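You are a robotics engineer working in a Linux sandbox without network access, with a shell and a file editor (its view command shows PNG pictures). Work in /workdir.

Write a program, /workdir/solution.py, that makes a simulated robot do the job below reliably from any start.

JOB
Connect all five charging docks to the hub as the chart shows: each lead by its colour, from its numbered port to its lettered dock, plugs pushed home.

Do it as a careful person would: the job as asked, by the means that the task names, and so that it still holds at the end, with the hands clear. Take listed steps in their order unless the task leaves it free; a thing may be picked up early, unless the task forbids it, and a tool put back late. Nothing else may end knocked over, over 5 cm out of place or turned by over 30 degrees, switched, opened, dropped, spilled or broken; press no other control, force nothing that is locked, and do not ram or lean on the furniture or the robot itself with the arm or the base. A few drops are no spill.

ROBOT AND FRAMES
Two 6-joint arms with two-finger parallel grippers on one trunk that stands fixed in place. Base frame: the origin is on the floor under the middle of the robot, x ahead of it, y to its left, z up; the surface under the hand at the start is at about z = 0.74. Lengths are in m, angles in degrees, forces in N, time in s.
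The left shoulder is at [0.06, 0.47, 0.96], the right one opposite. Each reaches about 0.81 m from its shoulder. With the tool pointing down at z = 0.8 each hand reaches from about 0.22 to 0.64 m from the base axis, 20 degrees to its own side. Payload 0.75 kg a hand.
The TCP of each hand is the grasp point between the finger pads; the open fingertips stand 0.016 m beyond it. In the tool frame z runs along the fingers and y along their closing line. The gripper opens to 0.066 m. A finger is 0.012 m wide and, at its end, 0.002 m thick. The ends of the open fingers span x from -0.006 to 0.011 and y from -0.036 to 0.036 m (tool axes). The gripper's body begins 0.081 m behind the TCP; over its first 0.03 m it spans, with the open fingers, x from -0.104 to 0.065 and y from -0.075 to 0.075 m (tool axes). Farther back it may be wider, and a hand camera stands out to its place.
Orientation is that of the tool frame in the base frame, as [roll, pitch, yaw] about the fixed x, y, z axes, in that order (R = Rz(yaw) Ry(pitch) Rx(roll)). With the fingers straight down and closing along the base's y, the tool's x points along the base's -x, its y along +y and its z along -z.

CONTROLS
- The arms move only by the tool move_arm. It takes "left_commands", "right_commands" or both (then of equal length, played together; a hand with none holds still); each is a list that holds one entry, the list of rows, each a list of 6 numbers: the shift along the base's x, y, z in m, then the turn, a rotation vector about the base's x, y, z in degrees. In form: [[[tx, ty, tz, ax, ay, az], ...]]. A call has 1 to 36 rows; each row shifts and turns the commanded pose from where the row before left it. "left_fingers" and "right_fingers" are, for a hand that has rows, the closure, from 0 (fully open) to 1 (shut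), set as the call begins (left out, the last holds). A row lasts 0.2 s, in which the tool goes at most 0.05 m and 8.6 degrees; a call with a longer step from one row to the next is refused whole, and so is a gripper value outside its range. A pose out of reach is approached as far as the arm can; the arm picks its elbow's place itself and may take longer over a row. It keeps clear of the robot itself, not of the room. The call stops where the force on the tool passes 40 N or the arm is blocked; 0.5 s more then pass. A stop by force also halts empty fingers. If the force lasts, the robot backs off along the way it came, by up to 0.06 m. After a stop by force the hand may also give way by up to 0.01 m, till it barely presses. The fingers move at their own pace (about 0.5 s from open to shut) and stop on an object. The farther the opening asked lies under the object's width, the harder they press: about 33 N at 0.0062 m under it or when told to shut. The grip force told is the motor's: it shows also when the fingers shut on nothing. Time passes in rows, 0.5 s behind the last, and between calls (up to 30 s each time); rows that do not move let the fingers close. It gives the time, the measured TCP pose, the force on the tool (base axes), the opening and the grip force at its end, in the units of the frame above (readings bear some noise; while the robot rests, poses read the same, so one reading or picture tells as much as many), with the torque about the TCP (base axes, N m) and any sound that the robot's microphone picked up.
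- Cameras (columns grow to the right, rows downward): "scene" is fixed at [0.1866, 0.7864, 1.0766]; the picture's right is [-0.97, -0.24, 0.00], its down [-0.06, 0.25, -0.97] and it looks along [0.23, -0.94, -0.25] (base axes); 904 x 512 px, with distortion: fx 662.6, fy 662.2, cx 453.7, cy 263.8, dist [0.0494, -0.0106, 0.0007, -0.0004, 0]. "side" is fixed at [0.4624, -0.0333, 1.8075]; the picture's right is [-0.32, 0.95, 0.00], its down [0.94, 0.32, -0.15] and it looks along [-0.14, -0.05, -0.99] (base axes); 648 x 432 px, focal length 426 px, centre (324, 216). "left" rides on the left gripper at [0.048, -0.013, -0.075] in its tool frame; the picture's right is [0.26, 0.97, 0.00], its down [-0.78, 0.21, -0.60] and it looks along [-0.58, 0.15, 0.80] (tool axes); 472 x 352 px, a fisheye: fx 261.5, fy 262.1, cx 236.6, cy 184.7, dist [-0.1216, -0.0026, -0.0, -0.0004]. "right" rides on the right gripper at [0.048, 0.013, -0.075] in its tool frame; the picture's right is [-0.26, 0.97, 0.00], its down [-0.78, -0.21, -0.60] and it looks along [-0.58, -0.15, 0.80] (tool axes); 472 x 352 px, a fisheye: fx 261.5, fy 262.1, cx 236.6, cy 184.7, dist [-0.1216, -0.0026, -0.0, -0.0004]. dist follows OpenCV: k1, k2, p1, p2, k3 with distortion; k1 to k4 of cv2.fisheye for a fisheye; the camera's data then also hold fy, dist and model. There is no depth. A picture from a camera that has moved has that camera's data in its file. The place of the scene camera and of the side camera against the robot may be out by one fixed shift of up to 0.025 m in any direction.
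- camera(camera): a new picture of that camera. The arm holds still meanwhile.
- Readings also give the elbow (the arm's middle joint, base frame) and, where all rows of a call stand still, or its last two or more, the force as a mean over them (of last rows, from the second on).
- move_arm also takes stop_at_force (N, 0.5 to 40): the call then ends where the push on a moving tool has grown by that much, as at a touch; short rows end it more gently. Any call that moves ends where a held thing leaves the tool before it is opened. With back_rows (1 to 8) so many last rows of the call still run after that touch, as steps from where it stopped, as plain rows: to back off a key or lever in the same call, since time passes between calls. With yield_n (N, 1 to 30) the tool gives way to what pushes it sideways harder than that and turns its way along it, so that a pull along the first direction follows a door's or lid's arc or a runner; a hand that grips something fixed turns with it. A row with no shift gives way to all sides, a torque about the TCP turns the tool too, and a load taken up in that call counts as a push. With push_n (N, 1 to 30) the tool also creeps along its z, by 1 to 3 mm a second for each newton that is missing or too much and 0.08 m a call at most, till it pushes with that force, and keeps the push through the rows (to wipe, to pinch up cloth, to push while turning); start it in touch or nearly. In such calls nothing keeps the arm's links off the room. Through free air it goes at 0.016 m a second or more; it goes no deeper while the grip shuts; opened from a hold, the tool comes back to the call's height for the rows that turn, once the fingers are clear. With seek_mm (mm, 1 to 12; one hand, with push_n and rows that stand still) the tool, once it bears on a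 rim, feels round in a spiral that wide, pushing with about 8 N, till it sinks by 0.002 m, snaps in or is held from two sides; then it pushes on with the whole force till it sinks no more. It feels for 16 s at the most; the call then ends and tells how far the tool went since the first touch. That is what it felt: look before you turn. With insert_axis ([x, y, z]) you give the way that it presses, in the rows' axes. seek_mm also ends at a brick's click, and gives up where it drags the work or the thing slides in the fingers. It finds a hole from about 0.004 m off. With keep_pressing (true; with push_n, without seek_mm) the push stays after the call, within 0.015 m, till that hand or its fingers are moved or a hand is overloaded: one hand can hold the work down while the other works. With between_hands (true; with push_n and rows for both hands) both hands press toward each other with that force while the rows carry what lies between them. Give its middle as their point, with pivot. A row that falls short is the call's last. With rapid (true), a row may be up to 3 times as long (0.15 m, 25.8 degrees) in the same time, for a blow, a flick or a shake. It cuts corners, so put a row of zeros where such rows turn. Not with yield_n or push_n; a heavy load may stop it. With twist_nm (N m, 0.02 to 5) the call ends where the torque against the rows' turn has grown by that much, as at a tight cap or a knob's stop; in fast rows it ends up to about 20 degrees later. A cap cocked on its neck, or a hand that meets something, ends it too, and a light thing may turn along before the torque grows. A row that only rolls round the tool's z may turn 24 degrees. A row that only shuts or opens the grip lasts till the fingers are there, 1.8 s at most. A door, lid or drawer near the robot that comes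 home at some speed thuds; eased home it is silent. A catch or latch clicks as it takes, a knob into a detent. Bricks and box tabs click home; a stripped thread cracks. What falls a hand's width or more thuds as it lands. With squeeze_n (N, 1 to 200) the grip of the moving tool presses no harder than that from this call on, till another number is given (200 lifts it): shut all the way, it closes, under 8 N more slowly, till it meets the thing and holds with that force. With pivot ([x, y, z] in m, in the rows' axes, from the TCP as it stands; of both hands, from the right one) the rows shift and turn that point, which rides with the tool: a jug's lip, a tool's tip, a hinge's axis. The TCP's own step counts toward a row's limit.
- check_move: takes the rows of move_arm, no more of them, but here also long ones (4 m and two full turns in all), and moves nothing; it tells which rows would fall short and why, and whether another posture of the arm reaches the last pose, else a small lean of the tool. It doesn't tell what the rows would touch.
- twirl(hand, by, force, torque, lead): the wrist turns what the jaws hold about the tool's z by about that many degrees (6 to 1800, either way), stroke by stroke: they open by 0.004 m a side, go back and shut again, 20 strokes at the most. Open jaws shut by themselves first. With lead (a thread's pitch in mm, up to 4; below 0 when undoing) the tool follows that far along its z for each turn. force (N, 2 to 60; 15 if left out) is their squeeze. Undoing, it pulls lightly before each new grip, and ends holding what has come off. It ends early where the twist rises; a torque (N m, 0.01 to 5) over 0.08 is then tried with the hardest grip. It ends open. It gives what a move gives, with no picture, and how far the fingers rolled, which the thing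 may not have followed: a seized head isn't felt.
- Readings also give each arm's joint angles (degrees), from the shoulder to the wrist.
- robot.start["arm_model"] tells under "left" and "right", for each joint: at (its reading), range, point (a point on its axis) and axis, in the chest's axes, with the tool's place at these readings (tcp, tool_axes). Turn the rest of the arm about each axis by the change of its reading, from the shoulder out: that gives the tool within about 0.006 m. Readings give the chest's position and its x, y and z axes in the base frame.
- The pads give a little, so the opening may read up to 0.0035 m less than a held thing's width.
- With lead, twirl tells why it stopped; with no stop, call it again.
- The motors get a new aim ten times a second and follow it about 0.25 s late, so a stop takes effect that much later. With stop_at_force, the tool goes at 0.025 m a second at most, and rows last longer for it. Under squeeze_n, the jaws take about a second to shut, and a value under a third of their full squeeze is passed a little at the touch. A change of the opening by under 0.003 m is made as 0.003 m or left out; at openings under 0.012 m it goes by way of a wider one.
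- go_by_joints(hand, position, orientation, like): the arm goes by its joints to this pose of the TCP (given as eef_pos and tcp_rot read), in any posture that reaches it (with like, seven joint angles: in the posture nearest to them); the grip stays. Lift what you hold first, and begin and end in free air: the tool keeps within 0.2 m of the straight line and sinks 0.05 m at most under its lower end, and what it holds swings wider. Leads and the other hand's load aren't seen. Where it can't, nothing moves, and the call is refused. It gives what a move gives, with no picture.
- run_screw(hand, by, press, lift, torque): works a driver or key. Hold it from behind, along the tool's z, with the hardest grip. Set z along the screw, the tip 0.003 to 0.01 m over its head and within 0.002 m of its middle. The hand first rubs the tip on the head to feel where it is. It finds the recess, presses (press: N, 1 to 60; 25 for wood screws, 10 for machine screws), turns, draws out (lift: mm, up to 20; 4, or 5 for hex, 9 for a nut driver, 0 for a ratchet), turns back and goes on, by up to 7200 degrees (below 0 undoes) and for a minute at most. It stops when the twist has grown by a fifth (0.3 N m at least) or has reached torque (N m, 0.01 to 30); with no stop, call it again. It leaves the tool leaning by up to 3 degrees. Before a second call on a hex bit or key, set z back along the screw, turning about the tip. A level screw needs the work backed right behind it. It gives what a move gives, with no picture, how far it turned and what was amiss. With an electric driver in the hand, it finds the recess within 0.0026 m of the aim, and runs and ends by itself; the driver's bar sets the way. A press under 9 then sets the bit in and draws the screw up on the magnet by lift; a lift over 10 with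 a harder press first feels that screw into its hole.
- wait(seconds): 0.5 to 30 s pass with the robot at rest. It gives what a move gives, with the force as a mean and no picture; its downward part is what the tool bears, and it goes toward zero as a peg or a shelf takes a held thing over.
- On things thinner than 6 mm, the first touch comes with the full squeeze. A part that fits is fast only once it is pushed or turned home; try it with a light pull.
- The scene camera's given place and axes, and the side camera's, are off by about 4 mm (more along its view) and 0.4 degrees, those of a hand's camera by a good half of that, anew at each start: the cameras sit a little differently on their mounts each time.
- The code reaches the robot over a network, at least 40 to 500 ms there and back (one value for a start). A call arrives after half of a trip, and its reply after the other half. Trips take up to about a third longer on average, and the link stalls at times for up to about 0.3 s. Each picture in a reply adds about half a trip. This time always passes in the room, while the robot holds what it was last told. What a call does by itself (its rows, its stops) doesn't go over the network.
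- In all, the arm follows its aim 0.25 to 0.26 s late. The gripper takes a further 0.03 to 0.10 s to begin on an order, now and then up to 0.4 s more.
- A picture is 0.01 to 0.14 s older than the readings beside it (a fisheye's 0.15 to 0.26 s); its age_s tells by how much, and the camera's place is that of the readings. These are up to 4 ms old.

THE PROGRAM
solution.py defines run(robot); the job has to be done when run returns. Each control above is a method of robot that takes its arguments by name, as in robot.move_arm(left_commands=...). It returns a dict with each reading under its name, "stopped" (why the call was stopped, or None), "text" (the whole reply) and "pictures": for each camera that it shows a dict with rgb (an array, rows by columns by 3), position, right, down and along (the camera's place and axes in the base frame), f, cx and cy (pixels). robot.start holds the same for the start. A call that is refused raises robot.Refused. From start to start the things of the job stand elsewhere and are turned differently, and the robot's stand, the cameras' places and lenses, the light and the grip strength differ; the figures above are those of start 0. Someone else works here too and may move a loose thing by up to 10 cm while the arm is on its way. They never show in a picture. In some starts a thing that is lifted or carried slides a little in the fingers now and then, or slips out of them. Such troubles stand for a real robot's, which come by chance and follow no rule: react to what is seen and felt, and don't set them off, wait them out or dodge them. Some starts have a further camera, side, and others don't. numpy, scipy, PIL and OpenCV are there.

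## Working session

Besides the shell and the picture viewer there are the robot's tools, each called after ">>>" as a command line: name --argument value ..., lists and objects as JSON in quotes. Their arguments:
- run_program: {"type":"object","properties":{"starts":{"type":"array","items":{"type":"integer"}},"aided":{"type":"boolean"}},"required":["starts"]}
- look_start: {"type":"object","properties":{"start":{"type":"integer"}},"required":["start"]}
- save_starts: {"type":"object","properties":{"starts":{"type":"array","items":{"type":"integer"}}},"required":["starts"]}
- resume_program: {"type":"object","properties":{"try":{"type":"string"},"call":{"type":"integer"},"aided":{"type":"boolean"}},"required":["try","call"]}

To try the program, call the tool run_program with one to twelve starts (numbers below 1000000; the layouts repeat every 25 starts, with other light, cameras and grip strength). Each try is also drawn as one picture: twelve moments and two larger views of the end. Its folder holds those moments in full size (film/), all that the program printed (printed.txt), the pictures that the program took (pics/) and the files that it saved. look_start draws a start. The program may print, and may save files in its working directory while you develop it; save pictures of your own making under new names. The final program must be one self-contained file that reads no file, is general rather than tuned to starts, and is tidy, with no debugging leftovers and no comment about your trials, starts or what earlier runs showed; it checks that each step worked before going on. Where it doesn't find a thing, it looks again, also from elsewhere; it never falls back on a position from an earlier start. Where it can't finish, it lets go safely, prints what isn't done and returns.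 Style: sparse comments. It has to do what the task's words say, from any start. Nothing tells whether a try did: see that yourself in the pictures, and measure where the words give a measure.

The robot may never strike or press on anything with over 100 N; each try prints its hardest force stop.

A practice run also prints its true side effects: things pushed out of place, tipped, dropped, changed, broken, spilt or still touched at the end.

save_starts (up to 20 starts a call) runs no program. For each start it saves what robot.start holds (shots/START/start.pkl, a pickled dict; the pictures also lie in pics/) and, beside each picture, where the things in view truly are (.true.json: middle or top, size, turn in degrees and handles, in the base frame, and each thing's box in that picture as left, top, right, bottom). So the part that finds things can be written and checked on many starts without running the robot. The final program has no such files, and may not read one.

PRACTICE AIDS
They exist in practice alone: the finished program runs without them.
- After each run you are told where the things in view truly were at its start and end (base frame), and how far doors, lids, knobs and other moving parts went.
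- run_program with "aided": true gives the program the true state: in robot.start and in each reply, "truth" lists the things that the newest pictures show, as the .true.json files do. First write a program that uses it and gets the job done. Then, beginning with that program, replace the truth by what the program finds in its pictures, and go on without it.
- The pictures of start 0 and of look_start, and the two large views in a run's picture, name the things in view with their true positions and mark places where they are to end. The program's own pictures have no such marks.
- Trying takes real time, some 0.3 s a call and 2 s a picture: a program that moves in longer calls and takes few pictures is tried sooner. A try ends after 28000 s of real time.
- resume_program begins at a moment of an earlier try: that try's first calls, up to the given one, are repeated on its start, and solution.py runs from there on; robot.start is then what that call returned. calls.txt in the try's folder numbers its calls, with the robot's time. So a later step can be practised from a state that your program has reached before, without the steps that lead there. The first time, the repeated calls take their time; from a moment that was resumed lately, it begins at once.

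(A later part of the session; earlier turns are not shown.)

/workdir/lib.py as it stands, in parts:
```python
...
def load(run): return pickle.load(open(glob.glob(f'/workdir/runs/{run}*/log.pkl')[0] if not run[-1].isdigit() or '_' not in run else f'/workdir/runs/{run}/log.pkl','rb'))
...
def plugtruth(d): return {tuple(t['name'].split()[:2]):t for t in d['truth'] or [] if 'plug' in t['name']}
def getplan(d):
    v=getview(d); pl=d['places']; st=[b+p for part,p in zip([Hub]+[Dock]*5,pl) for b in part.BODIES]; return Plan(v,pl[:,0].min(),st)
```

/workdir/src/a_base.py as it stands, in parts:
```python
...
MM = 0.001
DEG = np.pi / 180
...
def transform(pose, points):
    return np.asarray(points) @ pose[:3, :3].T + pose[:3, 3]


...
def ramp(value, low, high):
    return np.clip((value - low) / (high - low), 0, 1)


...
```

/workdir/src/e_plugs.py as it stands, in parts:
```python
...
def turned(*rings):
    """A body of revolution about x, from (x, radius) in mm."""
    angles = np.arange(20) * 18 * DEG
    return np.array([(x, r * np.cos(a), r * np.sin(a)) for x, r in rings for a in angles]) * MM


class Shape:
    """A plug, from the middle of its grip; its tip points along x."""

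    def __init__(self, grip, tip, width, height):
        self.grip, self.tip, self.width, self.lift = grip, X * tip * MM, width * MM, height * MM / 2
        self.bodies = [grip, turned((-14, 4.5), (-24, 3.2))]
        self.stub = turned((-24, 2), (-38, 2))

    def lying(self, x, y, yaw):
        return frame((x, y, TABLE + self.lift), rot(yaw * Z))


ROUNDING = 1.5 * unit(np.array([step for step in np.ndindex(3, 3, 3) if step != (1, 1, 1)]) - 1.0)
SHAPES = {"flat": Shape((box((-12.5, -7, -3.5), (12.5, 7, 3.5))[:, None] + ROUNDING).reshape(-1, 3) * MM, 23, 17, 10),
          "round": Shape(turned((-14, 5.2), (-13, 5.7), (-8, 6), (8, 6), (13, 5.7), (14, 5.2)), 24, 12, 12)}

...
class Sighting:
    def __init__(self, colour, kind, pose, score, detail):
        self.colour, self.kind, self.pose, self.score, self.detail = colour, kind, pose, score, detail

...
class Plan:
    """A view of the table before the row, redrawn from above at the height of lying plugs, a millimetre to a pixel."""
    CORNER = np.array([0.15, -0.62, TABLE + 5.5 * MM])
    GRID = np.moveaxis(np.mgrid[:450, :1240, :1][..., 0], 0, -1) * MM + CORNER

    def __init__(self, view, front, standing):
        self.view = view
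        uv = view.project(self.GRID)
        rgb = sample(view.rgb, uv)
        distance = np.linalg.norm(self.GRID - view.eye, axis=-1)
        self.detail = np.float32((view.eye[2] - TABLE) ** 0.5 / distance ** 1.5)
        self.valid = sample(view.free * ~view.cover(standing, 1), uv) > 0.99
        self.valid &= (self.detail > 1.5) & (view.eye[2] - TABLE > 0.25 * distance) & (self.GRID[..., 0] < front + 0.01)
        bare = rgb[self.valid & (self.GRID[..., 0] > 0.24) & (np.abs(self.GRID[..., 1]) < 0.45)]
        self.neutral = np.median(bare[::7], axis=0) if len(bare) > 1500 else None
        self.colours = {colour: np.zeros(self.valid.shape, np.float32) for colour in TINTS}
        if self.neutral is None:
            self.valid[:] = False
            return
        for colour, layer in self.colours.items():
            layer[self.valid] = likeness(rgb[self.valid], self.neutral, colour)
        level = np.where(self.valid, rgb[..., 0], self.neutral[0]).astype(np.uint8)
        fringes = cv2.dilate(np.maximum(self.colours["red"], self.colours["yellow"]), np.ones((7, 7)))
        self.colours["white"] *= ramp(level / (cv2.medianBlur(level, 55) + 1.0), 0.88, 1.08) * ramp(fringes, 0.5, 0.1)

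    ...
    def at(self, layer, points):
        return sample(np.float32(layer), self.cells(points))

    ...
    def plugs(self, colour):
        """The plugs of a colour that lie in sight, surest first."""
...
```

```bash
cd /workdir; cat src/i_job.py dev.py lib.py sv.py ev.py ins.py; ls runs runs/012* | head -60
```

```text
# ---------------------------------------------------------------- the job

class Job(Workplace):
    PITCHES = np.radians([22, 28, 34, 40, 15])

    def errands(self, plug, lying):
        arms = sorted(self.arms, key=lambda arm: -arm.sign * (lying[1, 3] + self.socket(plug)[1]))
        return [Errand(self, arm, plug, pitch) for pitch in self.PITCHES for arm in arms]

    def direct(self, plug, lying):
        """The errand that takes a plug from this pose straight into its socket, if there is one."""
        return next((errand for errand in self.errands(plug, lying) if errand.can_insert() and errand.can_take(lying)), None)

    def anchor(self, plug):
        """Where a plug is, if that is known."""
        return self.seated(plug)[:3, 3] if plug.home else plug.seen.place if plug.seen else None

    def drag(self, plug, place):
        """How far the lead's other end is pulled when this one goes to the place."""
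        other = self.anchor(plug.partner)
        return 0 if other is None else max(0, np.linalg.norm(place - other) - 0.31)

    def detour(self, plug):
        """An errand and a free spot to lay the plug on, from which it can be plugged in."""
        spots = []
        for x, y in np.mgrid[0.3:0.45:0.015, -0.4:0.401:0.0125].reshape(2, -1).T:
            spot = plug.shape.lying(x, y, 0)
            way = np.linalg.norm(spot[:3, 3] - plug.seen.place)
            if way < 0.5 and not (plug.partner.home and self.drag(plug, spot[:3, 3])):
                cost = (self.clutter(plug, spot, (-16, -20), (24, 20)) / 40 + self.clutter(plug, spot, (-70, -8), (-16, 8)) / 200
                        + 40 * self.drag(plug, spot[:3, 3]) + 3 * way + 8 * abs(x - 0.38))
                other = self.anchor(plug.partner)
                spots.append((cost + (10 if other is not None and np.linalg.norm(other - spot[:3, 3]) < 0.05 else 0), x, y))
        takers = [errand for errand in self.errands(plug, plug.seen.pose) if errand.can_take(plug.seen.pose)]
        for _, x, y in sorted(spots):
            spot = plug.shape.lying(x, y, 0)
            giver = next((errand for errand in takers if errand.can_take(spot)), None)
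            if giver and all(self.direct(plug, shifted(spot, by * Y)) for by in (0.015, -0.015)):
                return giver, spot
        return None, None

    def burden(self, plug):
        """What speaks against handling this plug next."""
        socket = self.socket(plug)
        covered = sum(ramp(other.seen.place[0] - socket[0], -0.14, -0.07) * ramp(abs(other.seen.place[1] - socket[1]), 0.06, 0.03)
                      for other in self.plugs if other is not plug and other.seen and not other.home)
        return (3 * plug.failures + self.clutter(plug, plug.seen.pose, (-9, -18), (9, 18)) / 15 + 2 * covered
                + 30 * self.drag(plug, socket) - 4 * ramp(plug.seen.place[0] - socket[0], -0.2, 0) - 0.5 * plug.partner.home)

    def search(self, turn):
        """Looks over the whole table for plugs."""
        x, z = ((0.33, 0.92), (0.27, 0.9), (0.39, 0.88))[turn % 3]
        for arm in sorted(self.arms, key=lambda arm: arm in self.parked):
            for y in (0.04, 0.17, 0.3, 0.43):
                self.scan(arm, tool_pose((x, y * arm.sign, z), 0, 20 * DEG), Arm.OPEN)
                if all(plug.home or plug.seen for plug in self.plugs):
                    return

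    def handle(self, plug):
        errand, spot = self.direct(plug, plug.seen.pose), None
        if not errand:
            errand, spot = self.detour(plug)
        if not errand:
            raise Trouble(f"{plug} is out of reach")
        note(plug, plug.label, errand.arm.side, round(errand.pitch / DEG), "from", plug.seen.place * 1000, round(heading(plug.seen.pose) / DEG), "via", None if spot is None else spot[:3, 3] * 1000)  # dev
        try:
            errand.take()
            if spot is None:
                errand.insert()
            else:
                errand.lay(spot)
        except Moved:
            raise
        except Trouble:
            self.recover(errand)
            raise

    def recover(self, errand):
        """Puts down whatever is in the hand, before the row, and opens."""
        arm = errand.arm
        tool = self.bench.true(arm)
        if arm.width < errand.shape.width + 6 * MM:
            if arm.width > 3 * MM and tool[2, 3] > TABLE + 0.025:
                self.move(arm, shifted(tool, min(0, self.bench.front() - 0.1 - tool[0, 3]) * X), step=0.01, free=False)
                tool = self.bench.true(arm)
                self.move(arm, shifted(tool, (TABLE + 3 * MM - transform(tool, TIP_NEAR * MM)[2]) * Z), step=0.012, free=False)
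            errand.let_go(Errand.MARGIN)
        self.scan(arm, shifted(tool, (-0.03, 0, 0.86 - tool[2, 3])))

    def connect(self):
        searches = 0
        for _ in range(60):
            loose = [plug for plug in self.plugs if not plug.home and plug.failures < 6]
            if not loose:
                return
            known = [plug for plug in loose if plug.seen]
            if not known:
                if searches > 5:
                    return
                self.search(searches)
                searches += 1
                continue
            plug = min(known, key=self.burden)
            try:
                self.handle(plug)
            except Moved as trouble:
                print(trouble)
                plug.failures += 0.2
            except Trouble as trouble:
                print(trouble)
                plug.failures += 1


def run(robot):
    job = Job(robot)
    try:
        job.survey()
        job.connect()
    except Trouble as trouble:
        print(trouble)
    for arm in job.arms:
        job.park(arm)
    for plug in job.plugs:
        if not plug.home:
            print(f"not done: {plug} is not plugged in")


import pickle, time, traceback
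np.set_printoptions(precision=1, suppress=True, linewidth=200)
DEV = dict(views=[], calls=0, time=0)


def note(*words):
    print(*[round(w, 1) if isinstance(w, float) else w for w in words], flush=True)


def keep(work, view):
    view.index = len(DEV["views"])
    print(f"      [view {view.index} call {DEV['calls']} t {DEV['time']:.0f} {view.arm.side} fit {view.fit:.2f}]")
    DEV["views"].append(dict(pic=DEV["pic"], truth=DEV["truth"], side=view.arm.side, q=view.q, pose=view.pose, mount=view.arm.mount,
                             width=view.arm.width, tracked=view.tracked, state=work.bench.state.copy(), cov=work.bench.cov.astype(np.float32),
                             places=work.bench.places(), marks=[], home=[(p.colour, p.kind) for p in work.plugs if p.home],
                             seen={(p.colour, p.kind): p.seen.pose for p in work.plugs if p.seen}, neutral=work.neutral.get(view.arm)))


def mark(view, plug, pose):
    DEV["views"][view.index]["marks"].append((plug.colour, plug.kind, pose))


class Spy:
    def __init__(self, robot):
        self.robot, self.start, self.Refused = robot, robot.start, robot.Refused

    def camera(self, camera):
        reply = self.robot.camera(camera=camera)
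        DEV["pic"], DEV["truth"] = reply["pictures"][camera], reply.get("truth")
        DEV["calls"] += 1
        return reply

    def move_arm(self, **options):
        reply = self.robot.move_arm(**options)
        DEV["calls"] += 1
        DEV["time"] = reply.get("time", 0)
        for line in reply["text"].splitlines():
            if "heard" in line and "snap" not in line:
                print("      !!", line)
        return reply


plain_run = run


def run(robot):
    try:
        plain_run(Spy(robot))
    except Exception:
        traceback.print_exc()
        print(traceback.format_exc())
    start = {k: v for k, v in robot.start.items()}
    pickle.dump(dict(views=DEV["views"], start=start), open("log.pkl", "wb"))
    print("calls", DEV["calls"], "time", DEV["time"], "cpu", time.process_time())
import pickle,time,sys,glob,re
for f in sorted(glob.glob('/workdir/src/[a-z]_*.py')): exec(compile(open(f).read(),f,'exec'))
np.set_printoptions(precision=1,suppress=True,linewidth=200)
def note(*a): pass
def keep(*a): pass
def mark(*a): pass
class Rb: pass
OFF={0:-.05,1:-.05,16:-.05,23:-.05,9:-.1,10:.05,20:.05,12:.1,18:.1}
def load(run): return pickle.load(open(glob.glob(f'/workdir/runs/{run}*/log.pkl')[0] if not run[-1].isdigit() or '_' not in run else f'/workdir/runs/{run}/log.pkl','rb'))
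def getview(d):
    v=View(d['pic'],d['mount']); v.free[v.cover(fingers(np.eye(4),d['width']),3)]=0; v.pose=d['pose']; v.tracked=d['tracked']; v.q=d['q']; return v
def draw(d,k=1.0,crop=None,txt='',marks=True):
    v=getview(d); im=cv2.resize(v.rgb[...,::-1],None,fx=k,fy=k,interpolation=cv2.INTER_CUBIC); im=(np.clip(im/255,0,1)**0.75*255).astype(np.uint8)
    for c,kind,pose in d['marks']*marks:
        for u in v.project(np.vstack([contour(v,SHAPES[kind],pose)[0],transform(pose,SHAPES[kind].tip)])): cv2.circle(im,((u+0.5)*k-0.5).round().astype(int),0 if k<2 else 1,(255,0,255),-1)
    if crop: im=im[int(crop[1]*k):int(crop[3]*k),int(crop[0]*k):int(crop[2]*k)]
    im=np.ascontiguousarray(im[::-1,::-1]); cv2.putText(im,str(txt),(4,16),0,0.55,(0,255,255),2); return im
def show(ims,n=3,name='b'):
    ims=list(ims); ims+= [ims[0]*0]*(-len(ims)%n)
    cv2.imwrite(f'/workdir/v/{name}.png',np.vstack([np.hstack(ims[k:k+n]) for k in range(0,len(ims),n)]))
def plugtruth(d): return {tuple(t['name'].split()[:2]):t for t in d['truth'] or [] if 'plug' in t['name']}
def getplan(d):
    v=getview(d); pl=d['places']; st=[b+p for part,p in zip([Hub]+[Dock]*5,pl) for b in part.BODIES]; return Plan(v,pl[:,0].min(),st)
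exec(open('/workdir/lib.py').read())
D=load(sys.argv[1]); idx=[int(i) for i in sys.argv[2].split(',')]; k=float(sys.argv[3]) if len(sys.argv)>3 else 1; n=int(sys.argv[4]) if len(sys.argv)>4 else 3
crop=[int(i) for i in sys.argv[5].split(',')] if len(sys.argv)>5 else None
show([draw(D['views'][i],k,crop,i) for i in idx],n)
exec(open('/workdir/lib.py').read())
for run in sys.argv[1:]:
    D=load(run); last={}; out=set()
    for i,d in enumerate(D['views']):
        for k,t in plugtruth(d).items():
            if k in d['home'] and k not in out:
                if t['centre'][0]<0.5085 or abs(t['centre'][2]-0.7735)>0.003: print(run,'OUT',k,'view',i,t['centre'],t['yaw'],'last ok',last.get(k)); out.add(k)
                else: last[k]=i
import re,sys,glob
for run in sys.argv[1:]:
  for f in sorted(glob.glob(f'runs/{run}*/printed.txt')):
    cur=''; line=None; print(f)
    for l in open(f):
        m=re.match(r"the (\w+) lead's (\w+) plug (\w) (\w+) (\d+) from",l)
        if m: cur=m[1][:1]+m[2][:1]+m[3]+m[4][:1]+m[5]
        n=[float(x) for x in re.findall(r'-?\d+\.?\d*',l)]
        if l.startswith('   aim'):
            line=f'{cur} aim {n[1]:+.1f} {n[2]:+.1f} at {n[3]:+.1f} {n[4]:+.1f} {n[5]:+.1f} |'; P=[]
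        elif l.startswith('    push'): P.append(n+['SNAP' in l])
        elif line:
            p=P[min(1,len(P)-1)]
            print(line,f'{p[2]:+.1f} {p[3]:+.1f} |',' '.join(f'{-int(q[4])}:{q[1]:.1f}'+'*'*q[-1] for q in P),f'| {P[-1][2]:+.1f} {P[-1][3]:+.1f}'); line=None
runs:
003_start0
004_start0
005_start0
006_start0
007_start0
008_start0
009_start0
010_start1
010_start2
011_start12
011_start17
011_start20
011_start3
011_start7
011_start9
012_start12
012_start3
013_start12
013_start3

runs/012_start12:
calls.txt
film
film.png
log.pkl
pics
printed.txt
solution.py

runs/012_start3:
calls.txt
film
film.png
log.pkl
pics
printed.txt
solution.py
```

View /workdir/runs/012_start3/film.png

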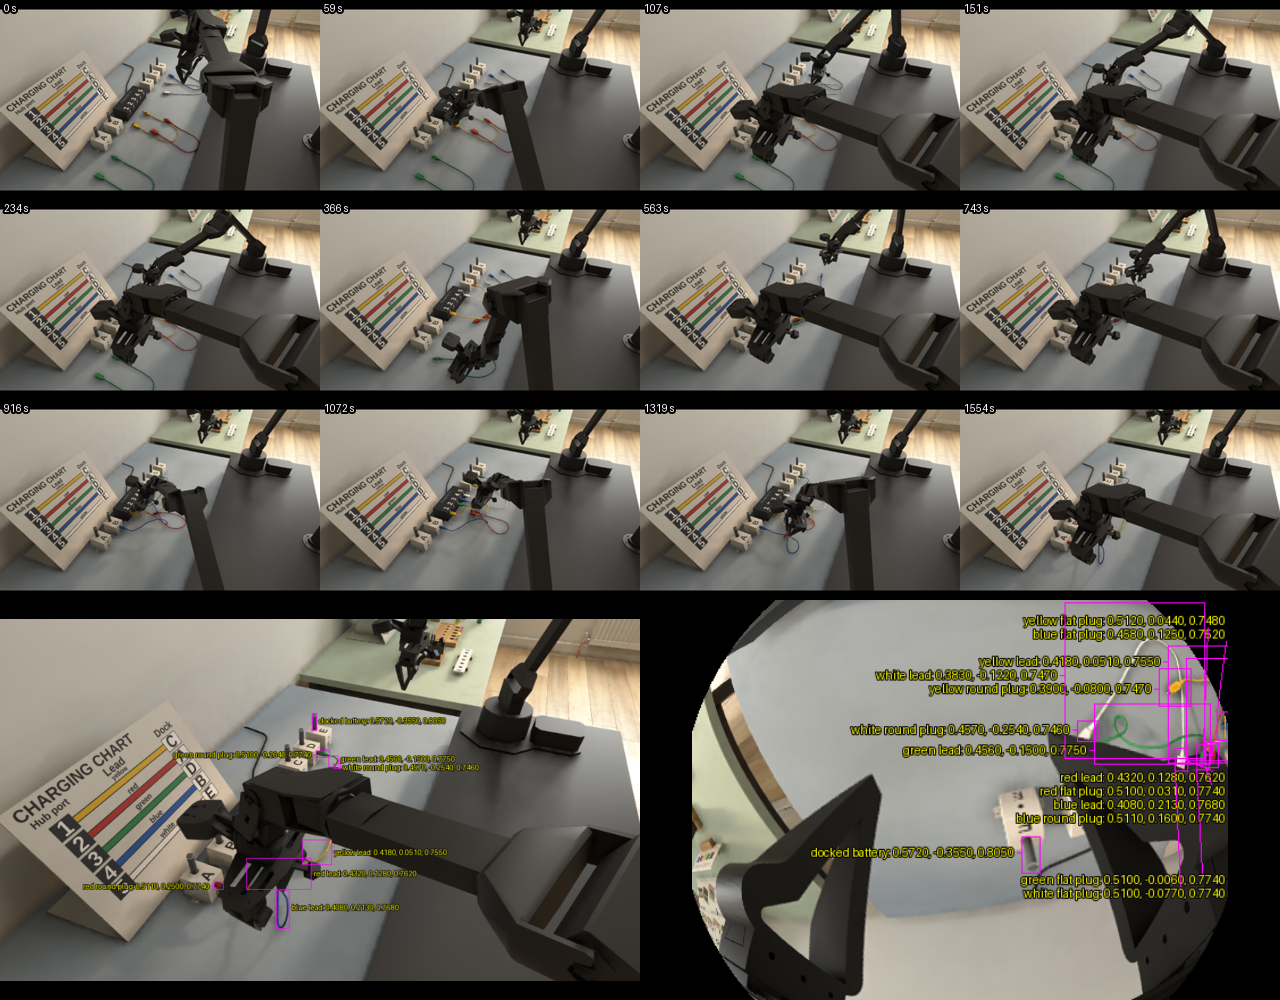

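```bash
cd /workdir; ls shots shots/0 shots/0/pics; for i in $(seq 0 26); do ls shots/$i/pics | grep -c side; done | tr '\n' ' '; cat shots/0/pics/000_side.true.json | head -c 2500; cat e4.py | head -60
```

```text
shots:
0
1
10
1003
11
12
13
14
15
16
17
18
19
2
20
21
22
23
24
25
26
3
4
5
6
7
8
9

shots/0:
pics
start.pkl

shots/0/pics:
000_left.json
000_left.png
000_left.true.json
000_right.json
000_right.png
000_right.true.json
000_scene.json
000_scene.png
000_scene.true.json
000_side.json
000_side.png
000_side.true.json
3 3 3 3 3 3 3 3 3 3 3 3 3 3 3 3 3 3 3 3 3 3 3 3 3 3 3 {"time_s": 0.0, "things": [{"name": "red lead", "centre": [0.288, 0.118, 0.742], "corners": [[0.391, 0.129, 0.745], [0.248, 0.174, 0.742], [0.219, 0.108, 0.742], [0.361, 0.045, 0.746]], "top_z": 0.746, "box": [396, 224, 431, 277]}, {"name": "red flat plug", "centre": [0.413, 0.122, 0.745], "size": [0.017, 0.01, 0.047], "yaw": -109.0, "tilt": 90, "foot_top_z": [0.74, 0.75], "box": [384, 277, 398, 293]}, {"name": "red round plug", "centre": [0.383, 0.037, 0.746], "size": [0.012, 0.012, 0.048], "yaw": -109.0, "tilt": 90, "foot_top_z": [0.74, 0.752], "box": [356, 255, 367, 270]}, {"name": "blue lead", "centre": [0.261, -0.404, 0.742], "corners": [[0.361, -0.434, 0.746], [0.347, -0.345, 0.745], [0.188, -0.388, 0.742], [0.209, -0.448, 0.742]], "top_z": 0.746, "box": [191, 134, 233, 200]}, {"name": "blue flat plug", "centre": [0.369, -0.341, 0.745], "size": [0.017, 0.01, 0.047], "yaw": -81.0, "tilt": 90, "foot_top_z": [0.74, 0.75], "box": [218, 200, 227, 218]}, {"name": "blue round plug", "centre": [0.384, -0.43, 0.746], "size": [0.012, 0.012, 0.048], "yaw": -81.0, "tilt": 90, "foot_top_z": [0.74, 0.752]}, {"name": "yellow lead", "centre": [0.306, -0.061, 0.742], "corners": [[0.408, -0.039, 0.745], [0.253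, -0.014, 0.742], [0.237, -0.074, 0.742], [0.387, -0.127, 0.746]], "top_z": 0.746, "box": [300, 193, 360, 261]}, {"name": "yellow flat plug", "centre": [0.43, -0.044, 0.745], "size": [0.017, 0.01, 0.047], "yaw": -103.0, "tilt": 90, "foot_top_z": [0.74, 0.75], "box": [319, 261, 331, 278]}, {"name": "yellow round plug", "centre": [0.409, -0.132, 0.746], "size": [0.012, 0.012, 0.048], "yaw": -104.0, "tilt": 90, "foot_top_z": [0.74, 0.752], "box": [289, 242, 301, 258]}, {"name": "green lead", "centre": [0.273, 0.232, 0.742], "corners": [[0.371, 0.196, 0.746], [0.363, 0.286, 0.745], [0.204, 0.257, 0.742], [0.212, 0.196, 0.742]], "top_z": 0.746, "box": [424, 215, 469, 287]}, {"name": "green flat plug", "centre": [0.386, 0.288, 0.745], "size": [0.017, 0.01, 0.047], "yaw": -85.0, "tilt": 90, "foot_top_z": [0.74, 0.75], "box": [454, 286, 463, 306]}, {"name": "green round plug", "centre": [0.394, 0.198, 0.746], "size": [0.012, 0.012, 0.048], "yaw": -85.0, "tilt": 90, "foot_top_z": [0.74, 0.752], "box": [419, 278, 426, 297]}, {"name": "white lead", "centre": [0.285, -0.197, 0.742], "corners": [[0.388, -0.178, 0.745], [0.229, -0.15, 0.742], [0.215, -0.21, 0.742], [0.365, -0.265, 0.746]], "top_z": 0.746, "box": [251, 169, 313, 236]}, {"name": "white flat plug", "centre": [0.4
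import pickle
def run(robot):
    A={s:Arm(robot,s) for s in ('left','right')}; log=[]
    for a in A.values(): a.move(tool_pose((0.33,0.38*a.sign,0.98),0,5*DEG))
    rs=np.random.default_rng(1)
    for a in A.values():
        for y in (0.03,0.28):
            P=tool_pose((0.455,y*a.sign,0.81),0,22*DEG)
            a.move(shifted(P,(-0.02,0,0.005)),opening=0.012); a.move(shifted(P,(-0.012,0,0)),step=0.01)
            def step(d,tag,n=1):
                q0=a.q.copy(); aim0=a.aim.copy(); dq=a.chain.solve(shifted(a.pose,np.array(d)*MM),a.q)-a.q
                a.send([a.aim+dq*(k+1)/n for k in range(n)]); log.append(dict(side=a.side,y=y,tag=tag,q0=q0,q=a.q.copy(),aim0=aim0,aim=a.aim.copy(),d=d))
            for k in range(5): step((2,0,0),'f2')
            step((6,0,0),'f6',3)
            for k in range(2): step((1,0,0),'f1')
            for k in range(3): step((-7,0,0),'b7')
            for k in range(3): step((7,0,0),'f7')
        a.move(tool_pose((0.33,0.38*a.sign,0.98),0,5*DEG))
    pickle.dump(dict(log=log,start=robot.start),open('log.pkl','wb'))
```

```bash
cd /workdir; cat > a3.py <<'E'
import cv2,numpy as np
ims=[]
for s in (0,3,7,9,12,17,18,20,24):
    im=cv2.imread(f'shots/{s}/pics/000_side.png'); im=cv2.resize(im[90:400,90:600],None,fx=1,fy=1); cv2.putText(im,str(s),(5,20),0,0.7,(0,255,255),2); ims.append(im)
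cv2.imwrite('v/b.png',np.vstack([np.hstack(ims[k:k+3]) for k in (0,3,6)]))
E
python3 a3.py
```

```text
(no output)
```

View /workdir/v/b.png

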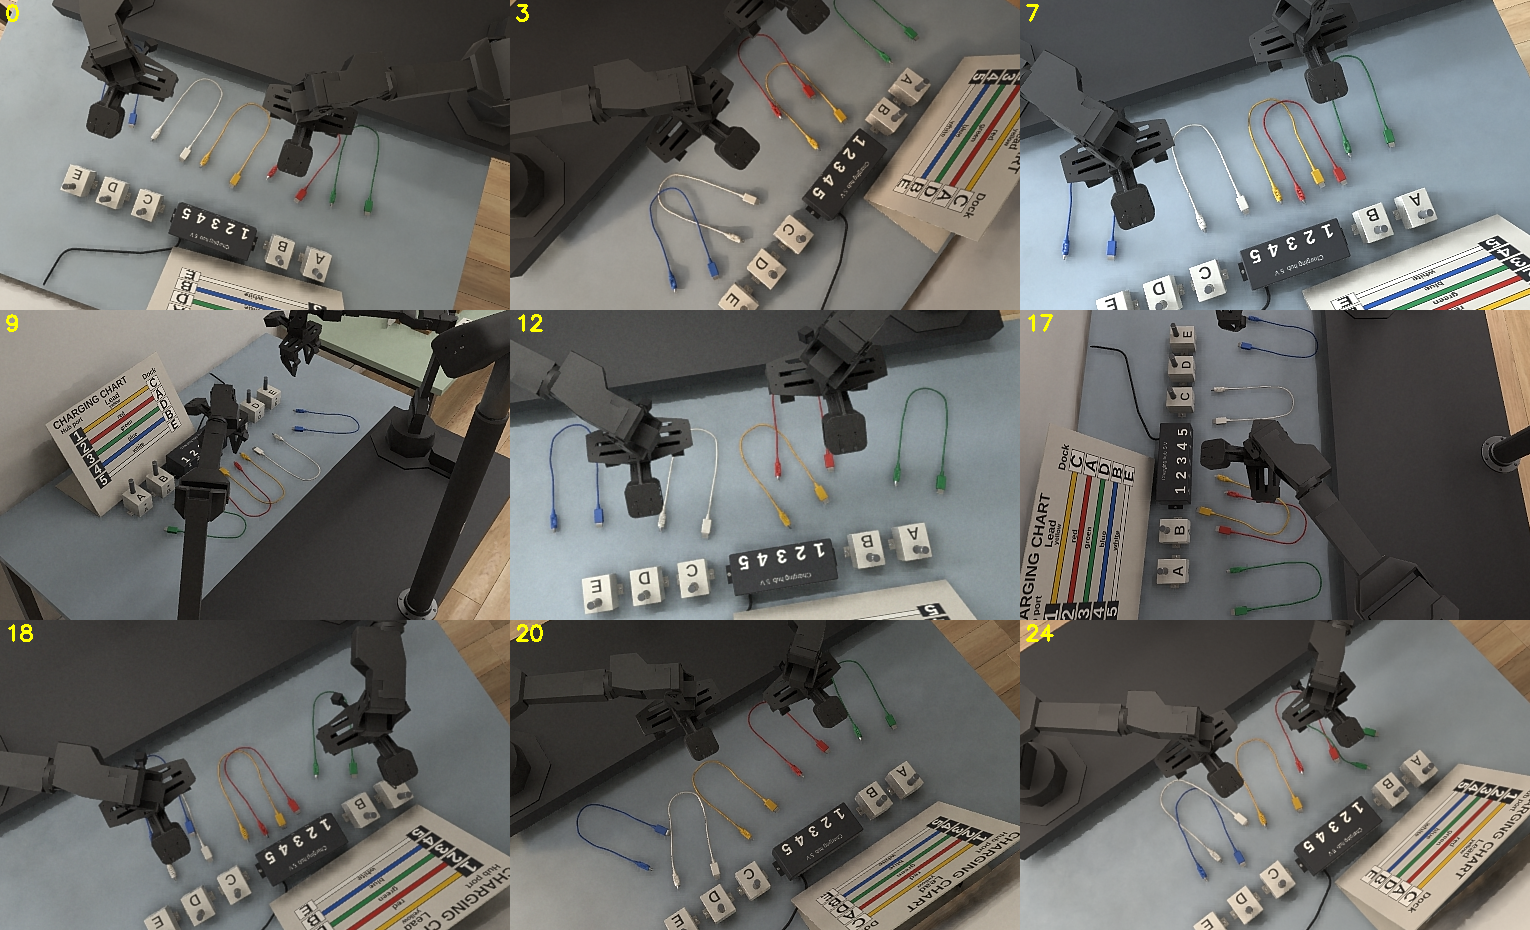

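```bash
cd /workdir; python3 ins.py 012 | cut -c1-190 | head -90
```

```text
runs/012_start12/printed.txt
wf5l34 aim +0.0 +0.0 at -2.8 -0.8 +0.2 | -1.2 +1.3 | 8:0.4 9:0.7 8:2.0 12:2.3 | -1.3 +0.8
wf5l34 aim +0.2 -0.2 at -1.8 -0.5 +0.4 | -0.9 +1.4 | 4:1.0 8:1.0 11:1.2 | -1.1 +1.5
wf5l34 aim +0.0 +0.0 at -2.4 -0.7 +1.3 | +0.8 -1.7 | 7:-0.9 12:-0.9 | +0.8 -1.7
wf5l34 aim +0.0 +0.0 at -2.6 -0.2 +0.0 | -1.2 +1.0 | 9:0.8 9:0.9 7:2.2 11:2.4 | -1.8 +1.1
wf5l34 aim +0.0 +0.5 at -2.5 -0.5 +1.4 | -1.2 +1.9 | 9:0.9 9:1.0 14:1.7 14:1.8 | -1.8 +1.8
wf5l34 aim +0.0 +0.5 at -3.2 -0.6 +0.3 | -1.1 +1.7 | 6:0.9 11:1.0 14:1.6 15:1.8 | -1.6 +1.8
wf5l34 aim -0.2 +0.5 at -3.4 -1.5 +1.3 | -1.0 +1.9 | 5:1.1 7:1.3 13:1.8 10:2.9 13:3.0 | -1.8 +2.2
wf5l34 aim -0.5 +0.2 at -3.2 -1.6 +0.9 | -2.2 +0.7 | 4:-0.0 8:0.4 | -2.2 +0.7
wf5l34 aim +0.0 +0.2 at -2.6 -0.7 +1.4 | -1.8 +1.4 | 2:1.9 9:2.1 10:2.4 | -1.5 +1.5
wf5l34 aim -0.2 +0.5 at -3.1 -1.6 +2.5 | -1.4 +2.1 | 9:1.3 10:1.5 11:2.8 10:3.0 | -1.7 +1.9
gf3l15 aim +0.0 +0.0 at -2.8 +0.4 +0.3 | +2.3 -1.4 | 12:1.3 10:1.4 13:1.4 | +2.1 -1.3
gf3l15 aim +0.0 +0.0 at -3.2 +0.1 +0.5 | +0.7 -0.9 | 10:2.2 10:2.2 6:2.8 7:3.0 | +0.2 -0.7
gf3l15 aim -0.2 +0.8 at -3.1 -0.6 +0.2 | +0.6 +1.5 | 10:1.6 13:1.6 14:1.6 | +0.4 +1.5
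gf3l15 aim -0.8 +0.2 at -2.4 -1.7 +0.9 | -0.5 +1.1 | 10:1.7 14:1.7 13:1.7 | -0.6 +1.1
gf3l15 aim -1.0 -0.8 at -2.6 -1.1 -0.0 | +0.7 -0.9 | 7:2.7 9:2.8 11:3.3 11:3.6 | +0.2 -0.8
gf3l15 aim -1.2 -0.8 at -2.9 -2.1 -0.6 | +0.9 -1.1 | 8:2.4 11:2.5 10:3.8 12:3.9 14:4.3 20:5.9 20:6.1 20:6.4 0:8.0 | +0.6 -1.1
yf1l22 aim +0.0 +0.0 at -3.0 -0.5 +0.5 | -0.8 +0.5 | 11:1.9 9:1.9 13:1.9 | -0.9 +0.5
yf1l22 aim +0.5 -0.2 at -2.9 +0.8 -0.1 | +0.9 +0.5 | 7:1.9 9:2.0 13:2.0 | +0.7 +0.4
yf1l22 aim +0.0 -1.0 at -3.6 -0.7 -0.1 | +2.5 +0.6 | 5:2.1 11:2.1 13:2.2 | +2.3 +0.6
yf1l22 aim +0.0 -1.2 at -3.3 -0.3 -0.5 | +0.8 -1.5 | 6:2.0 8:2.5 10:2.7 11:3.8 11:3.9 14:5.3 15:5.5 17:6.4 18:6.9 16:10.7* | -0.6 -1.7
rrAl22 aim +0.0 +0.0 at -2.2 -1.5 +0.5 | -0.2 +1.0 | 6:2.7 7:2.8 11:3.7 8:4.0 13:6.1 17:6.8 21:6.9 23:7.5 25:7.6 26:7.9 29:8.1 25:12.6* | -0.2 +0.2
wf5l28 aim +0.0 +0.0 at -3.0 -0.3 -0.4 | -0.5 +1.7 | 4:2.2 7:2.8 7:3.8 12:3.9 9:4.7 12:4.9 12:5.2 17:8.7* | -1.0 +1.9
bf4l22 aim +0.0 +0.0 at -3.0 -0.2 -1.5 | +0.2 -1.2 | 8:2.2 10:2.2 14:3.0 12:3.2 | -0.5 -1.1
bf4l22 aim +0.2 +0.5 at -3.0 -0.2 +1.2 | -0.9 +0.9 | 7:1.9 10:1.9 11:1.9 | -1.1 +0.8
bf4l22 aim +0.8 +0.2 at -2.9 +0.4 +1.0 | +2.4 -1.6 | 10:1.6 13:1.6 12:1.6 | +2.1 -1.6
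bf4l22 aim +0.5 +0.2 at -4.0 -0.1 +0.4 | +1.3 +0.5 | 6:1.6 10:1.5 9:1.6 | +1.1 +0.4
bf4l22 aim +0.0 +2.0 at -3.2 -1.0 +2.4 | -0.2 +2.3 | 8:1.1 11:1.1 14:1.1 | -0.4 +2.3
bf4l22 aim +0.2 -0.5 at -2.4 -0.6 -0.4 | +1.4 -0.6 | 12:1.5 11:1.5 15:1.6 | +1.1 -0.6
bf4l22 aim +1.2 +1.8 at -2.1 +0.6 +2.9 | +2.1 +2.6 | 7:1.3 11:1.3 13:1.4 | +1.8 +2.6
bf4l22 aim -0.2 +0.0 at -3.5 -0.9 +0.2 | +0.2 -1.1 | 6:1.7 10:2.5 9:2.5 10:3.3 13:3.7 | -0.5 -0.9
bf4l22 aim +0.8 +0.8 at -2.5 -0.0 +1.9 | -0.2 +2.1 | 9:1.5 11:1.5 13:1.5 | -0.4 +2.1
bf4l22 aim +0.8 +0.8 at -2.9 +0.7 +2.0 | +0.6 +1.9 | 10:1.6 13:1.6 15:1.6 | +0.3 +1.8
brBl22 aim +0.0 +0.0 at -1.8 +0.2 +0.9 | +0.3 -1.2 | 8:3.4 7:4.2 9:5.0 9:5.3 10:6.5 15:7.2 16:7.3 16:7.8 20:8.0 16:12.2* | -0.3 -0.1
bf4l22 aim +0.0 +0.0 at -3.3 -0.6 +0.1 | +0.1 -0.1 | 10:2.2 7:2.3 13:2.3 | -0.1 -0.1
bf4l22 aim +0.8 -0.8 at -2.9 -0.4 +0.7 | -0.1 -1.1 | 3:2.4 9:2.5 10:2.4 | -0.3 -1.1
bf4l22 aim +0.5 +1.0 at -3.3 -0.6 +2.1 | +1.5 +1.7 | 8:1.4 11:1.5 13:1.5 | +1.3 +1.8
bf4l22 aim -0.5 +1.2 at -1.7 -1.6 +1.9 | -1.3 +1.3 | 11:1.6 10:1.6 13:1.6 | -1.6 +1.3
bf4l22 aim +1.0 -0.2 at -3.3 +0.3 +0.1 | +0.3 -1.1 | 9:2.0 9:2.0 9:2.8 11:3.2 | -0.7 -0.7
bf4l22 aim +0.0 +1.0 at -2.4 -0.8 +2.0 | -1.6 +3.3 | 10:1.1 11:1.1 | -1.6 +3.3
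bf4l22 aim +0.0 +0.8 at -3.2 -0.8 +1.4 | +0.3 +2.0 | 9:1.1 10:1.2 14:1.1 | -0.1 +1.9
bf4l22 aim +1.0 -0.2 at -2.3 +0.6 +0.1 | +0.1 +0.5 | 8:1.7 10:1.8 9:3.1 12:3.3 | -0.5 -0.7
bf4l22 aim +1.0 -0.5 at -2.4 +0.1 +0.6 | -0.1 +0.7 | 9:1.8 14:1.8 | -0.1 +0.7
bf4l22 aim +1.2 -1.0 at -1.6 +1.2 +0.3 | -0.0 +0.4 | 9:1.5 9:1.7 13:1.8 | -0.4 +0.2
yrCr22 aim +0.0 +0.0 at -3.1 +0.6 +0.3 | -1.3 +1.6 | 7:3.9 11:3.9 13:4.1 19:4.2 19:4.2 22:4.7 0:4.3 | -0.4 +1.6
yrCr22 aim +0.0 -0.2 at -0.0 +3.2 +6.6 | +1.5 +7.4 | 11:4.6 10:4.5 13:4.7 15:4.9 23:5.0 28:5.0 0:4.3 | +2.5 +7.7
yrCr22 aim +0.0 -0.2 at -1.5 +2.2 +4.8 | +0.9 +4.2 | 8:4.7 12:4.6 12:4.7 16:4.8 19:5.1 26:5.2 0:4.3 | +2.1 +4.0
yrCr22 aim +0.0 -0.2 at +0.8 +2.9 +13.4 | -3.7 +19.3 | 10:4.7 5:13.2 8:13.4 0:38.8 | -27.0 +27.7
yrCr22 aim +0.0 -0.2 at -1.2 +0.9 +3.4 | +2.2 +3.4 | 10:4.3 13:4.2 15:4.3 18:4.4 21:4.7 26:4.8 0:3.9 | +3.2 +3.5
yrCr22 aim +0.0 -0.2 at -1.0 +4.4 +13.2 | -4.0 +20.0 | 7:4.2 3:12.8 5:12.9 10:13.0 0:46.1 | -38.2 +29.3
yrCr22 aim +0.0 -0.2 at -2.0 +1.7 +0.8 | -0.3 +1.2 | 10:3.7 10:3.8 14:3.9 18:4.0 22:4.0 24:4.3 0:4.3 | +0.3 +0.7
yrCr22 aim -0.2 -1.0 at -0.2 +2.8 +7.8 | -0.8 +3.1 | 8:4.2 9:4.3 13:4.4 18:4.6 22:4.7 23:5.0 -1:4.1 | -0.1 +3.0
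yrCr22 aim +0.0 -0.8 at -0.6 +3.2 +4.7 | +2.4 +3.9 | 9:4.2 12:4.3 14:4.4 18:4.5 21:4.7 27:4.7 0:4.1 | +4.0 +4.1
yrCr22 aim +0.0 -0.8 at -1.3 +2.2 +4.4 | +0.9 +4.4 | 8:3.8 10:3.6 13:3.7 15:3.9 19:4.0 27:4.2 -1:3.9 | +2.3 +5.3
yrCr22 aim +0.0 +0.0 at -2.3 +1.8 +1.8 | -0.2 +1.6 | 10:4.0 11:3.9 13:4.0 17:4.1 24:4.2 28:4.4 0:4.2 | +0.6 +1.5
yrCr22 aim -0.2 -0.5 at -0.9 +2.3 +10.1 | -11.3 +27.9 | 6:13.1 2:29.0 | -11.3 +27.9
yrCr22 aim +0.0 -0.2 at -1.4 +1.5 +2.0 | +0.9 +2.3 | 10:3.9 12:3.8 12:4.0 15:4.0 20:4.1 24:4.2 1:3.6 | +0.6 +2.1
yrCr22 aim +0.0 -0.2 at -0.5 +2.8 +11.6 | +2.3 +9.1 | 12:4.1 7:4.2 13:4.4 16:4.5 22:4.6 24:4.6 -1:3.7 | +3.5 +9.6
yrCr22 aim +0.0 -0.2 at -1.8 +0.9 +3.1 | +0.6 +4.2 | 9:4.0 9:3.7 11:3.9 18:4.0 22:4.2 23:4.7 -1:3.8 | +1.7 +3.9
yrCr22 aim +0.0 -0.2 at -1.0 +3.2 +6.9 | +2.1 +7.4 | 10:4.2 12:4.2 13:4.4 18:4.5 23:4.6 24:4.6 0:3.9 | +3.2 +7.7
yrCr22 aim +0.0 -0.2 at -1.5 +2.8 +3.7 | -0.7 +4.8 | 7:4.1 9:4.3 12:4.6 18:4.6 20:4.8 23:5.0 0:4.1 | +0.2 +5.1
yrCr22 aim +0.0 -0.2 at -1.5 +2.3 +1.8 | +0.9 +3.1 | 8:4.1 13:4.0 15:4.2 18:4.3 21:4.4 27:4.6 0:3.7 | +1.8 +3.4
yrCr22 aim +0.0 -0.2 at -1.3 +1.9 +7.2 | +2.0 +6.4 | 8:4.2 12:4.3 14:4.4 17:4.5 20:4.7 26:4.9 -1:3.9 | +2.9 +6.4
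yrCr22 aim +0.0 -0.2 at -1.2 +2.0 +4.1 | -0.6 +3.5 | 12:4.0 9:4.0 14:4.1 15:4.5 21:4.6 26:4.8 0:3.9 | +0.1 +4.2
wrEr22 aim +0.0 +0.0 at -2.2 -0.0 +0.6 | +0.8 +0.3 | 6:1.4 8:1.9 9:2.8 9:3.6 12:3.8 12:4.7 16:5.0 16:9.9* | +0.4 +4.2
grDr22 aim +0.0 +0.0 at -2.4 -0.5 -1.0 | -1.3 -0.4 | 7:2.5 8:3.5 6:3.4 11:4.1 10:4.7 13:4.9 14:6.2 18:6.3 20:6.9 20:7.1 24:7.7 27:8.0 27:8.3 29:12.4* | -0.9 +1.2
runs/012_start3/printed.txt
yf1l22 aim +0.0 +0.0 at -2.3 -0.1 +0.6 | +0.6 -0.8 | 3:2.4 10:2.7 9:3.6 15:4.0 14:5.3 19:5.9 19:6.1 17:6.7 14:10.2* | -0.3 -0.8
wf5r22 aim +0.0 +0.0 at -4.3 +1.3 +0.1 | -0.4 -0.2 | 8:2.6 11:3.1 13:3.5 | -0.3 -0.1
wf5r22 aim +0.5 +1.0 at -4.5 +1.0 -0.1 | -1.9 +0.2 | 6:1.5 11:1.5 15:1.6 | -1.9 +0.1
wf5r22 aim +0.0 +0.0 at -3.2 +0.1 -0.5 | +0.7 +0.8 | 6:1.6 11:1.6 12:1.7 | +0.7 +0.8
wf5r22 aim +0.5 +1.0 at -3.6 +2.2 +1.2 | -1.1 +2.1 | 4:1.7 8:1.8 13:1.9 | -1.0 +2.0
wf5r22 aim -0.5 -1.2 at -2.6 -1.6 -1.0 | -0.7 -0.5 | 7:1.5 15:1.6 | -0.7 -0.5
wf5r22 aim +0.5 -1.5 at -2.4 +0.6 -1.2 | +1.0 -0.6 | 10:1.6 8:1.7 9:1.7 | +1.0 -0.7
wf5r22 aim +0.5 +0.5 at -2.5 +1.1 +1.5 | +0.2 +0.2 | 9:3.6 10:4.0 13:5.3 13:5.5 17:5.8 19:6.4 17:6.5 15:10.3* | -0.2 +0.3
yrCr22 aim +0.0 +0.0 at -2.8 +0.3 -0.4 | +0.2 -1.0 | 7:2.2 8:2.3 8:4.0 9:5.0 10:5.3 13:5.8 14:5.8 17:6.1 18:7.0 21:7.4 24:8.0 22:13.0* | +0.3 +2.5
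gf3l40 aim +0.0 +0.0 at -2.8 -0.2 +0.1 | -0.6 -0.6 | 10:1.8 8:1.9 6:3.8 15:3.9 15:4.5 17:5.5 19:6.1 20:6.5 14:10.3* | -1.8 -0.8
bf4r22 aim +0.0 +0.0 at -2.7 +1.0 +0.6 | -1.3 -0.4 | 9:3.0 10:3.4 14:3.5 | -1.2 -0.3
bf4r22 aim +0.5 +0.5 at -3.2 +0.6 +0.5 | +0.1 +1.1 | 10:2.2 11:2.2 16:2.3 | +0.2 +1.0
bf4r22 aim +1.0 -1.0 at -2.7 +1.4 -0.1 | -0.6 -1.4 | 9:3.4 11:4.0 8:4.1 9:4.9 9:5.0 12:5.2 12:6.9 20:7.2 19:11.7* | -0.6 -1.1
brBl22 aim +0.0 +0.0 at -2.7 -0.8 -0.5 | +1.0 -0.4 | 6:3.8 6:4.3 7:4.7 10:5.6 11:6.2 12:6.4 13:7.6 16:7.9 21:9.1 24:9.5 25:10.0 25:13.9* | -0.5 -0.4
grDr22 aim +0.0 +0.0 at -1.4 +0.2 +0.5 | -0.8 +0.7 | 9:4.1 8:4.1 14:4.3 16:4.3 18:4.5 22:4.8 26:5.6 22:10.0 23:10.1 25:11.7 26:13.4 26:16.0 | +0.2 +4.9
grDr22 aim +0.0 +0.0 at -2.9 -0.3 +1.0 | -0.3 -0.1 | 6:3.4 8:4.1 8:4.3 10:4.5 13:5.9 15:6.7 17:6.9 21:7.8 22:8.0 23:8.3 27:9.1 25:13.1* | +0.2 +1.2
rf2l22 aim +0.0 +0.0 at -3.1 -2.0 +0.5 | +1.7 +0.2 | 10:2.2 13:2.2 16:2.1 | +1.4 -0.2
rf2l22 aim -0.2 +0.0 at -2.6 -2.0 +2.3 | +2.5 +0.8 | 5:1.8 9:1.8 13:2.1 | +2.1 +0.6
rf2l22 aim -0.5 -0.2 at -1.5 -0.2 -0.4 | -0.2 -0.8 | -2:2.0 8:2.4 13:2.6 | -0.7 -1.0
rf2l22 aim -0.2 +0.8 at -2.1 -1.0 +1.9 | -0.9 +0.7 | 6:1.8 9:2.0 9:2.3 | -1.1 +0.4
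rf2l22 aim +0.0 +0.8 at -2.5 -0.8 +2.0 | -0.2 +2.5 | 8:1.6 11:1.6 10:2.0 | -0.4 +2.3
rf2l22 aim +0.0 +0.5 at -2.6 -1.4 +1.5 | -0.2 -1.1 | 3:2.2 6:2.8 7:2.8 12:3.3 | -0.5 -1.1
rf2l22 aim +0.0 +0.5 at -2.8 -0.1 +2.0 | -0.6 +1.3 | 3:1.7 5:1.7 13:1.9 | -1.0 +1.2
```

```bash
cd /workdir; grep -l seek_mm runs/*/solution.py *.py; for r in runs/00[5-9]*; do echo $r; grep -n -i "seek\|spiral\|felt" $r/printed.txt | cut -c1-260 | head -8; done; grep -n seek_mm -r runs/*/solution.py | cut -c1-220
```

```text
runs/007_start0/solution.py
runs/009_start0/solution.py
e1.py
runs/005_start0
runs/006_start0
runs/007_start0
2:seek 70.3 [0.4975, -0.0528, 0.7981] [178.9, 34.2, 179.7] [-11.7, -3.5, 7.9] [-0.33, 0.0, -0.31] 0.0159 None ['the right tool went since the first touch: [0.0003, -0.0002, -0.0009]'] [([0.502, -0.052, 0.783], -90.0, 90)]
runs/008_start0
runs/009_start0
43:seek [-0.4  5.4 -0.5] F [-13.1  -3.7   5.9]  ['the right tool went since the first touch: [0.0, 0.0012, -0.0021]']
runs/007_start0/solution.py:63:    rep('seek',robot.move_arm(right_commands=[[Z]*3],push_n=15,seek_mm=4,insert_axis=[1,0,0]))
runs/009_start0/solution.py:99:    r=robot.move_arm(right_commands=[[[0]*6]*2],push_n=18,seek_mm=6,insert_axis=[1,0,0]); x.sense(r); sh('seek'); print(r['time'],x.truth())
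```

```bash
cd /workdir; python3 - <<'E'
import re
p='src/e_plugs.py'; s=open(p).read()
s=s.replace('''    def __init__(self, grip, tip, width, height):
        self.grip, self.tip, self.width, self.lift = grip, X * tip * MM, width * MM, height * MM / 2
        self.bodies = [grip, turned((-14, 4.5), (-24, 3.2))]
        self.stub = turned((-24, 2), (-38, 2))
''','''    def __init__(self, grip, tip, width, height):
        self.grip, self.tip, self.width, self.lift = grip, X * tip * MM, width * MM, height * MM / 2
        self.bodies = [grip, turned((-14, 3.95), (-23, 2.85))]
        self.stub = turned((-23, 2), (-38, 2))
''')
s=s.replace('''SHAPES = {"flat": Shape((box((-12.5, -7, -3.5), (12.5, 7, 3.5))[:, None] + ROUNDING).reshape(-1, 3) * MM, 23, 17, 10),
          "round": Shape(turned((-14, 5.2), (-13, 5.7), (-8, 6), (8, 6), (13, 5.7), (14, 5.2)), 24, 12, 12)}''',
'''SHAPES = {"flat": Shape((box((-12.3, -6.8, -3.15), (12.3, 6.8, 3.15))[:, None] + ROUNDING).reshape(-1, 3) * MM, 23, 17, 10),
          "round": Shape(turned((-14.2, 5.1), (-13.5, 5.8), (-8, 6.2), (8, 6.2), (13.5, 5.8), (14.2, 5.1)), 23, 12, 12)}''')
s=s.replace("ramp(level / (cv2.medianBlur(level, 55) + 1.0), 0.88, 1.08)","ramp(level / (cv2.medianBlur(level, 55) + 1.0), *self.WHITE)")
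s=s.replace('''    CORNER = np.array''','''    WHITE = 0.55, 0.8
    CORNER = np.array''')
open(p,'w').write(s)
E
cat > t6.py <<'E'
exec(open('/workdir/lib.py').read())
import collections
runs=sys.argv[2:]; Plan.WHITE=eval(sys.argv[1])
rows=[]; false=[]
for run in runs:
    D=load(run)
    for i,d in enumerate(D['views']):
        T=plugtruth(d)
        if not T or d['width']<0.02 or len(d['places'])<1 or d['pose'][2,2]>-0.5: continue
        if len(D['views'])>60 and i>12 and i%3: continue
        pl=getplan(d)
        if pl.neutral is None: continue
        F=pl.plugs('white'); used=set()
        for (c,k),t in T.items():
            if c!='white' or t['centre'][2]>0.755: continue
            P=SHAPES[k].lying(*t['centre'][:2],(t['yaw']+90)*DEG)
            ring=transform(P,box((-30,-10,0),(16,10,0))*MM)
            m=[s for s in F if np.linalg.norm(s.place-P[:3,3])<0.018]
            used|={id(s) for s in m}
            if pl.at(pl.valid,ring).min()>0.99:
                det=float(pl.at(pl.detail,P[:3,3]))
                rows.append((det,m[0].score if m else 0,m[0].kind==k if m else 0,run,i,k))
        false+=[(round(float(s.score),2),round(float(s.detail),1),run[4:],i) for s in F if id(s) not in used]
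R=np.array([r[:3] for r in rows],float)
for lo,hi in ((1.5,2.2),(2.2,3),(3,4),(4,99)):
    m=(R[:,0]>=lo)&(R[:,0]<hi)
    if m.any(): print(lo,hi,m.sum(),'found',(R[m,1]>0).sum(),'kind',int(R[m,2].sum()),'score pct',np.percentile(R[m,1][R[m,1]>0],[5,25,50]).round(2).tolist())
print('missed',[(round(r[0],1),r[3][4:],r[4],r[5][0]) for r in rows if r[1]==0 and r[0]>2.2][:20])
print('false',len(false),sorted(false)[::-1][:12])
E
R="011_start12 011_start17 011_start20 011_start3 011_start7 011_start9 010_start1 010_start2 012_start12 012_start3"; (python3 t6.py "0.55,0.8" $R > /tmp/a.txt 2>&1 &  python3 t6.py "0.75,0.95" $R > /tmp/b.txt 2>&1; wait); cat /tmp/a.txt /tmp/b.txt | cut -c1-500
```

```text
Traceback (most recent call last):
  File "/workdir/t6.py", line 7, in <module>
    for i,d in enumerate(D['views']):
                         ~^^^^^^^^^
KeyError: 'views'
Traceback (most recent call last):
  File "/workdir/t6.py", line 7, in <module>
    for i,d in enumerate(D['views']):
                         ~^^^^^^^^^
KeyError: 'views'
```

```bash
cd /workdir; python3 - <<'E'
import pickle
D=pickle.load(open('runs/011_start3/log.pkl','rb')); print(D.keys() if isinstance(D,dict) else type(D))
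V=pickle.load(open('views011.pkl','rb')); print(type(V), list(V)[:3] if isinstance(V,dict) else len(V))
E
sed -n 1,40p t5.py | cut -c1-200
```

```text
dict_keys(['log', 'start'])
<class 'dict'> [3, 9, 12]
exec(open('lib.py').read())
out=pickle.load(open('views011.pkl','rb')); ims=[]
class FB:
    def __init__(s,pl): s.pl=pl
    def bodies(s): return [b+p for part,p in zip([Hub]+[Dock]*5,s.pl) for b in part.BODIES]
for s,i,col,xy in [(3,4,'green',(475,295)),(3,6,'green',(480,295)),(12,9,'yellow',(475,114)),(17,8,'yellow',(443,33)),(3,10,'white',(450,-170)),(17,16,'white',(448,-124)),(12,9,'white',(466,-40)),(20,
    d=[d for d in out[s] if d['i']==i][0]; v=View(d['pic'],d['pose']); v.free=d['free'].astype(np.float32); P=Plan(v,FB(d['places']))
    c,r=Plan.cells(np.array(xy+(0,))*MM).astype(int); sl=np.s_[r-50:r+35,c-40:c+40]
    a=sample(v.rgb,v.project(Plan.GRID[sl]))[...,::-1]; b=np.dstack([P.colours[col][sl]*255,P.colours[col][sl]*255,P.valid[sl]*100+P.colours[col][sl]*155])
    ims.append(cv2.resize(np.hstack([a,b]).astype(np.uint8),None,fx=3,fy=3,interpolation=cv2.INTER_NEAREST))
show(ims,4)
```

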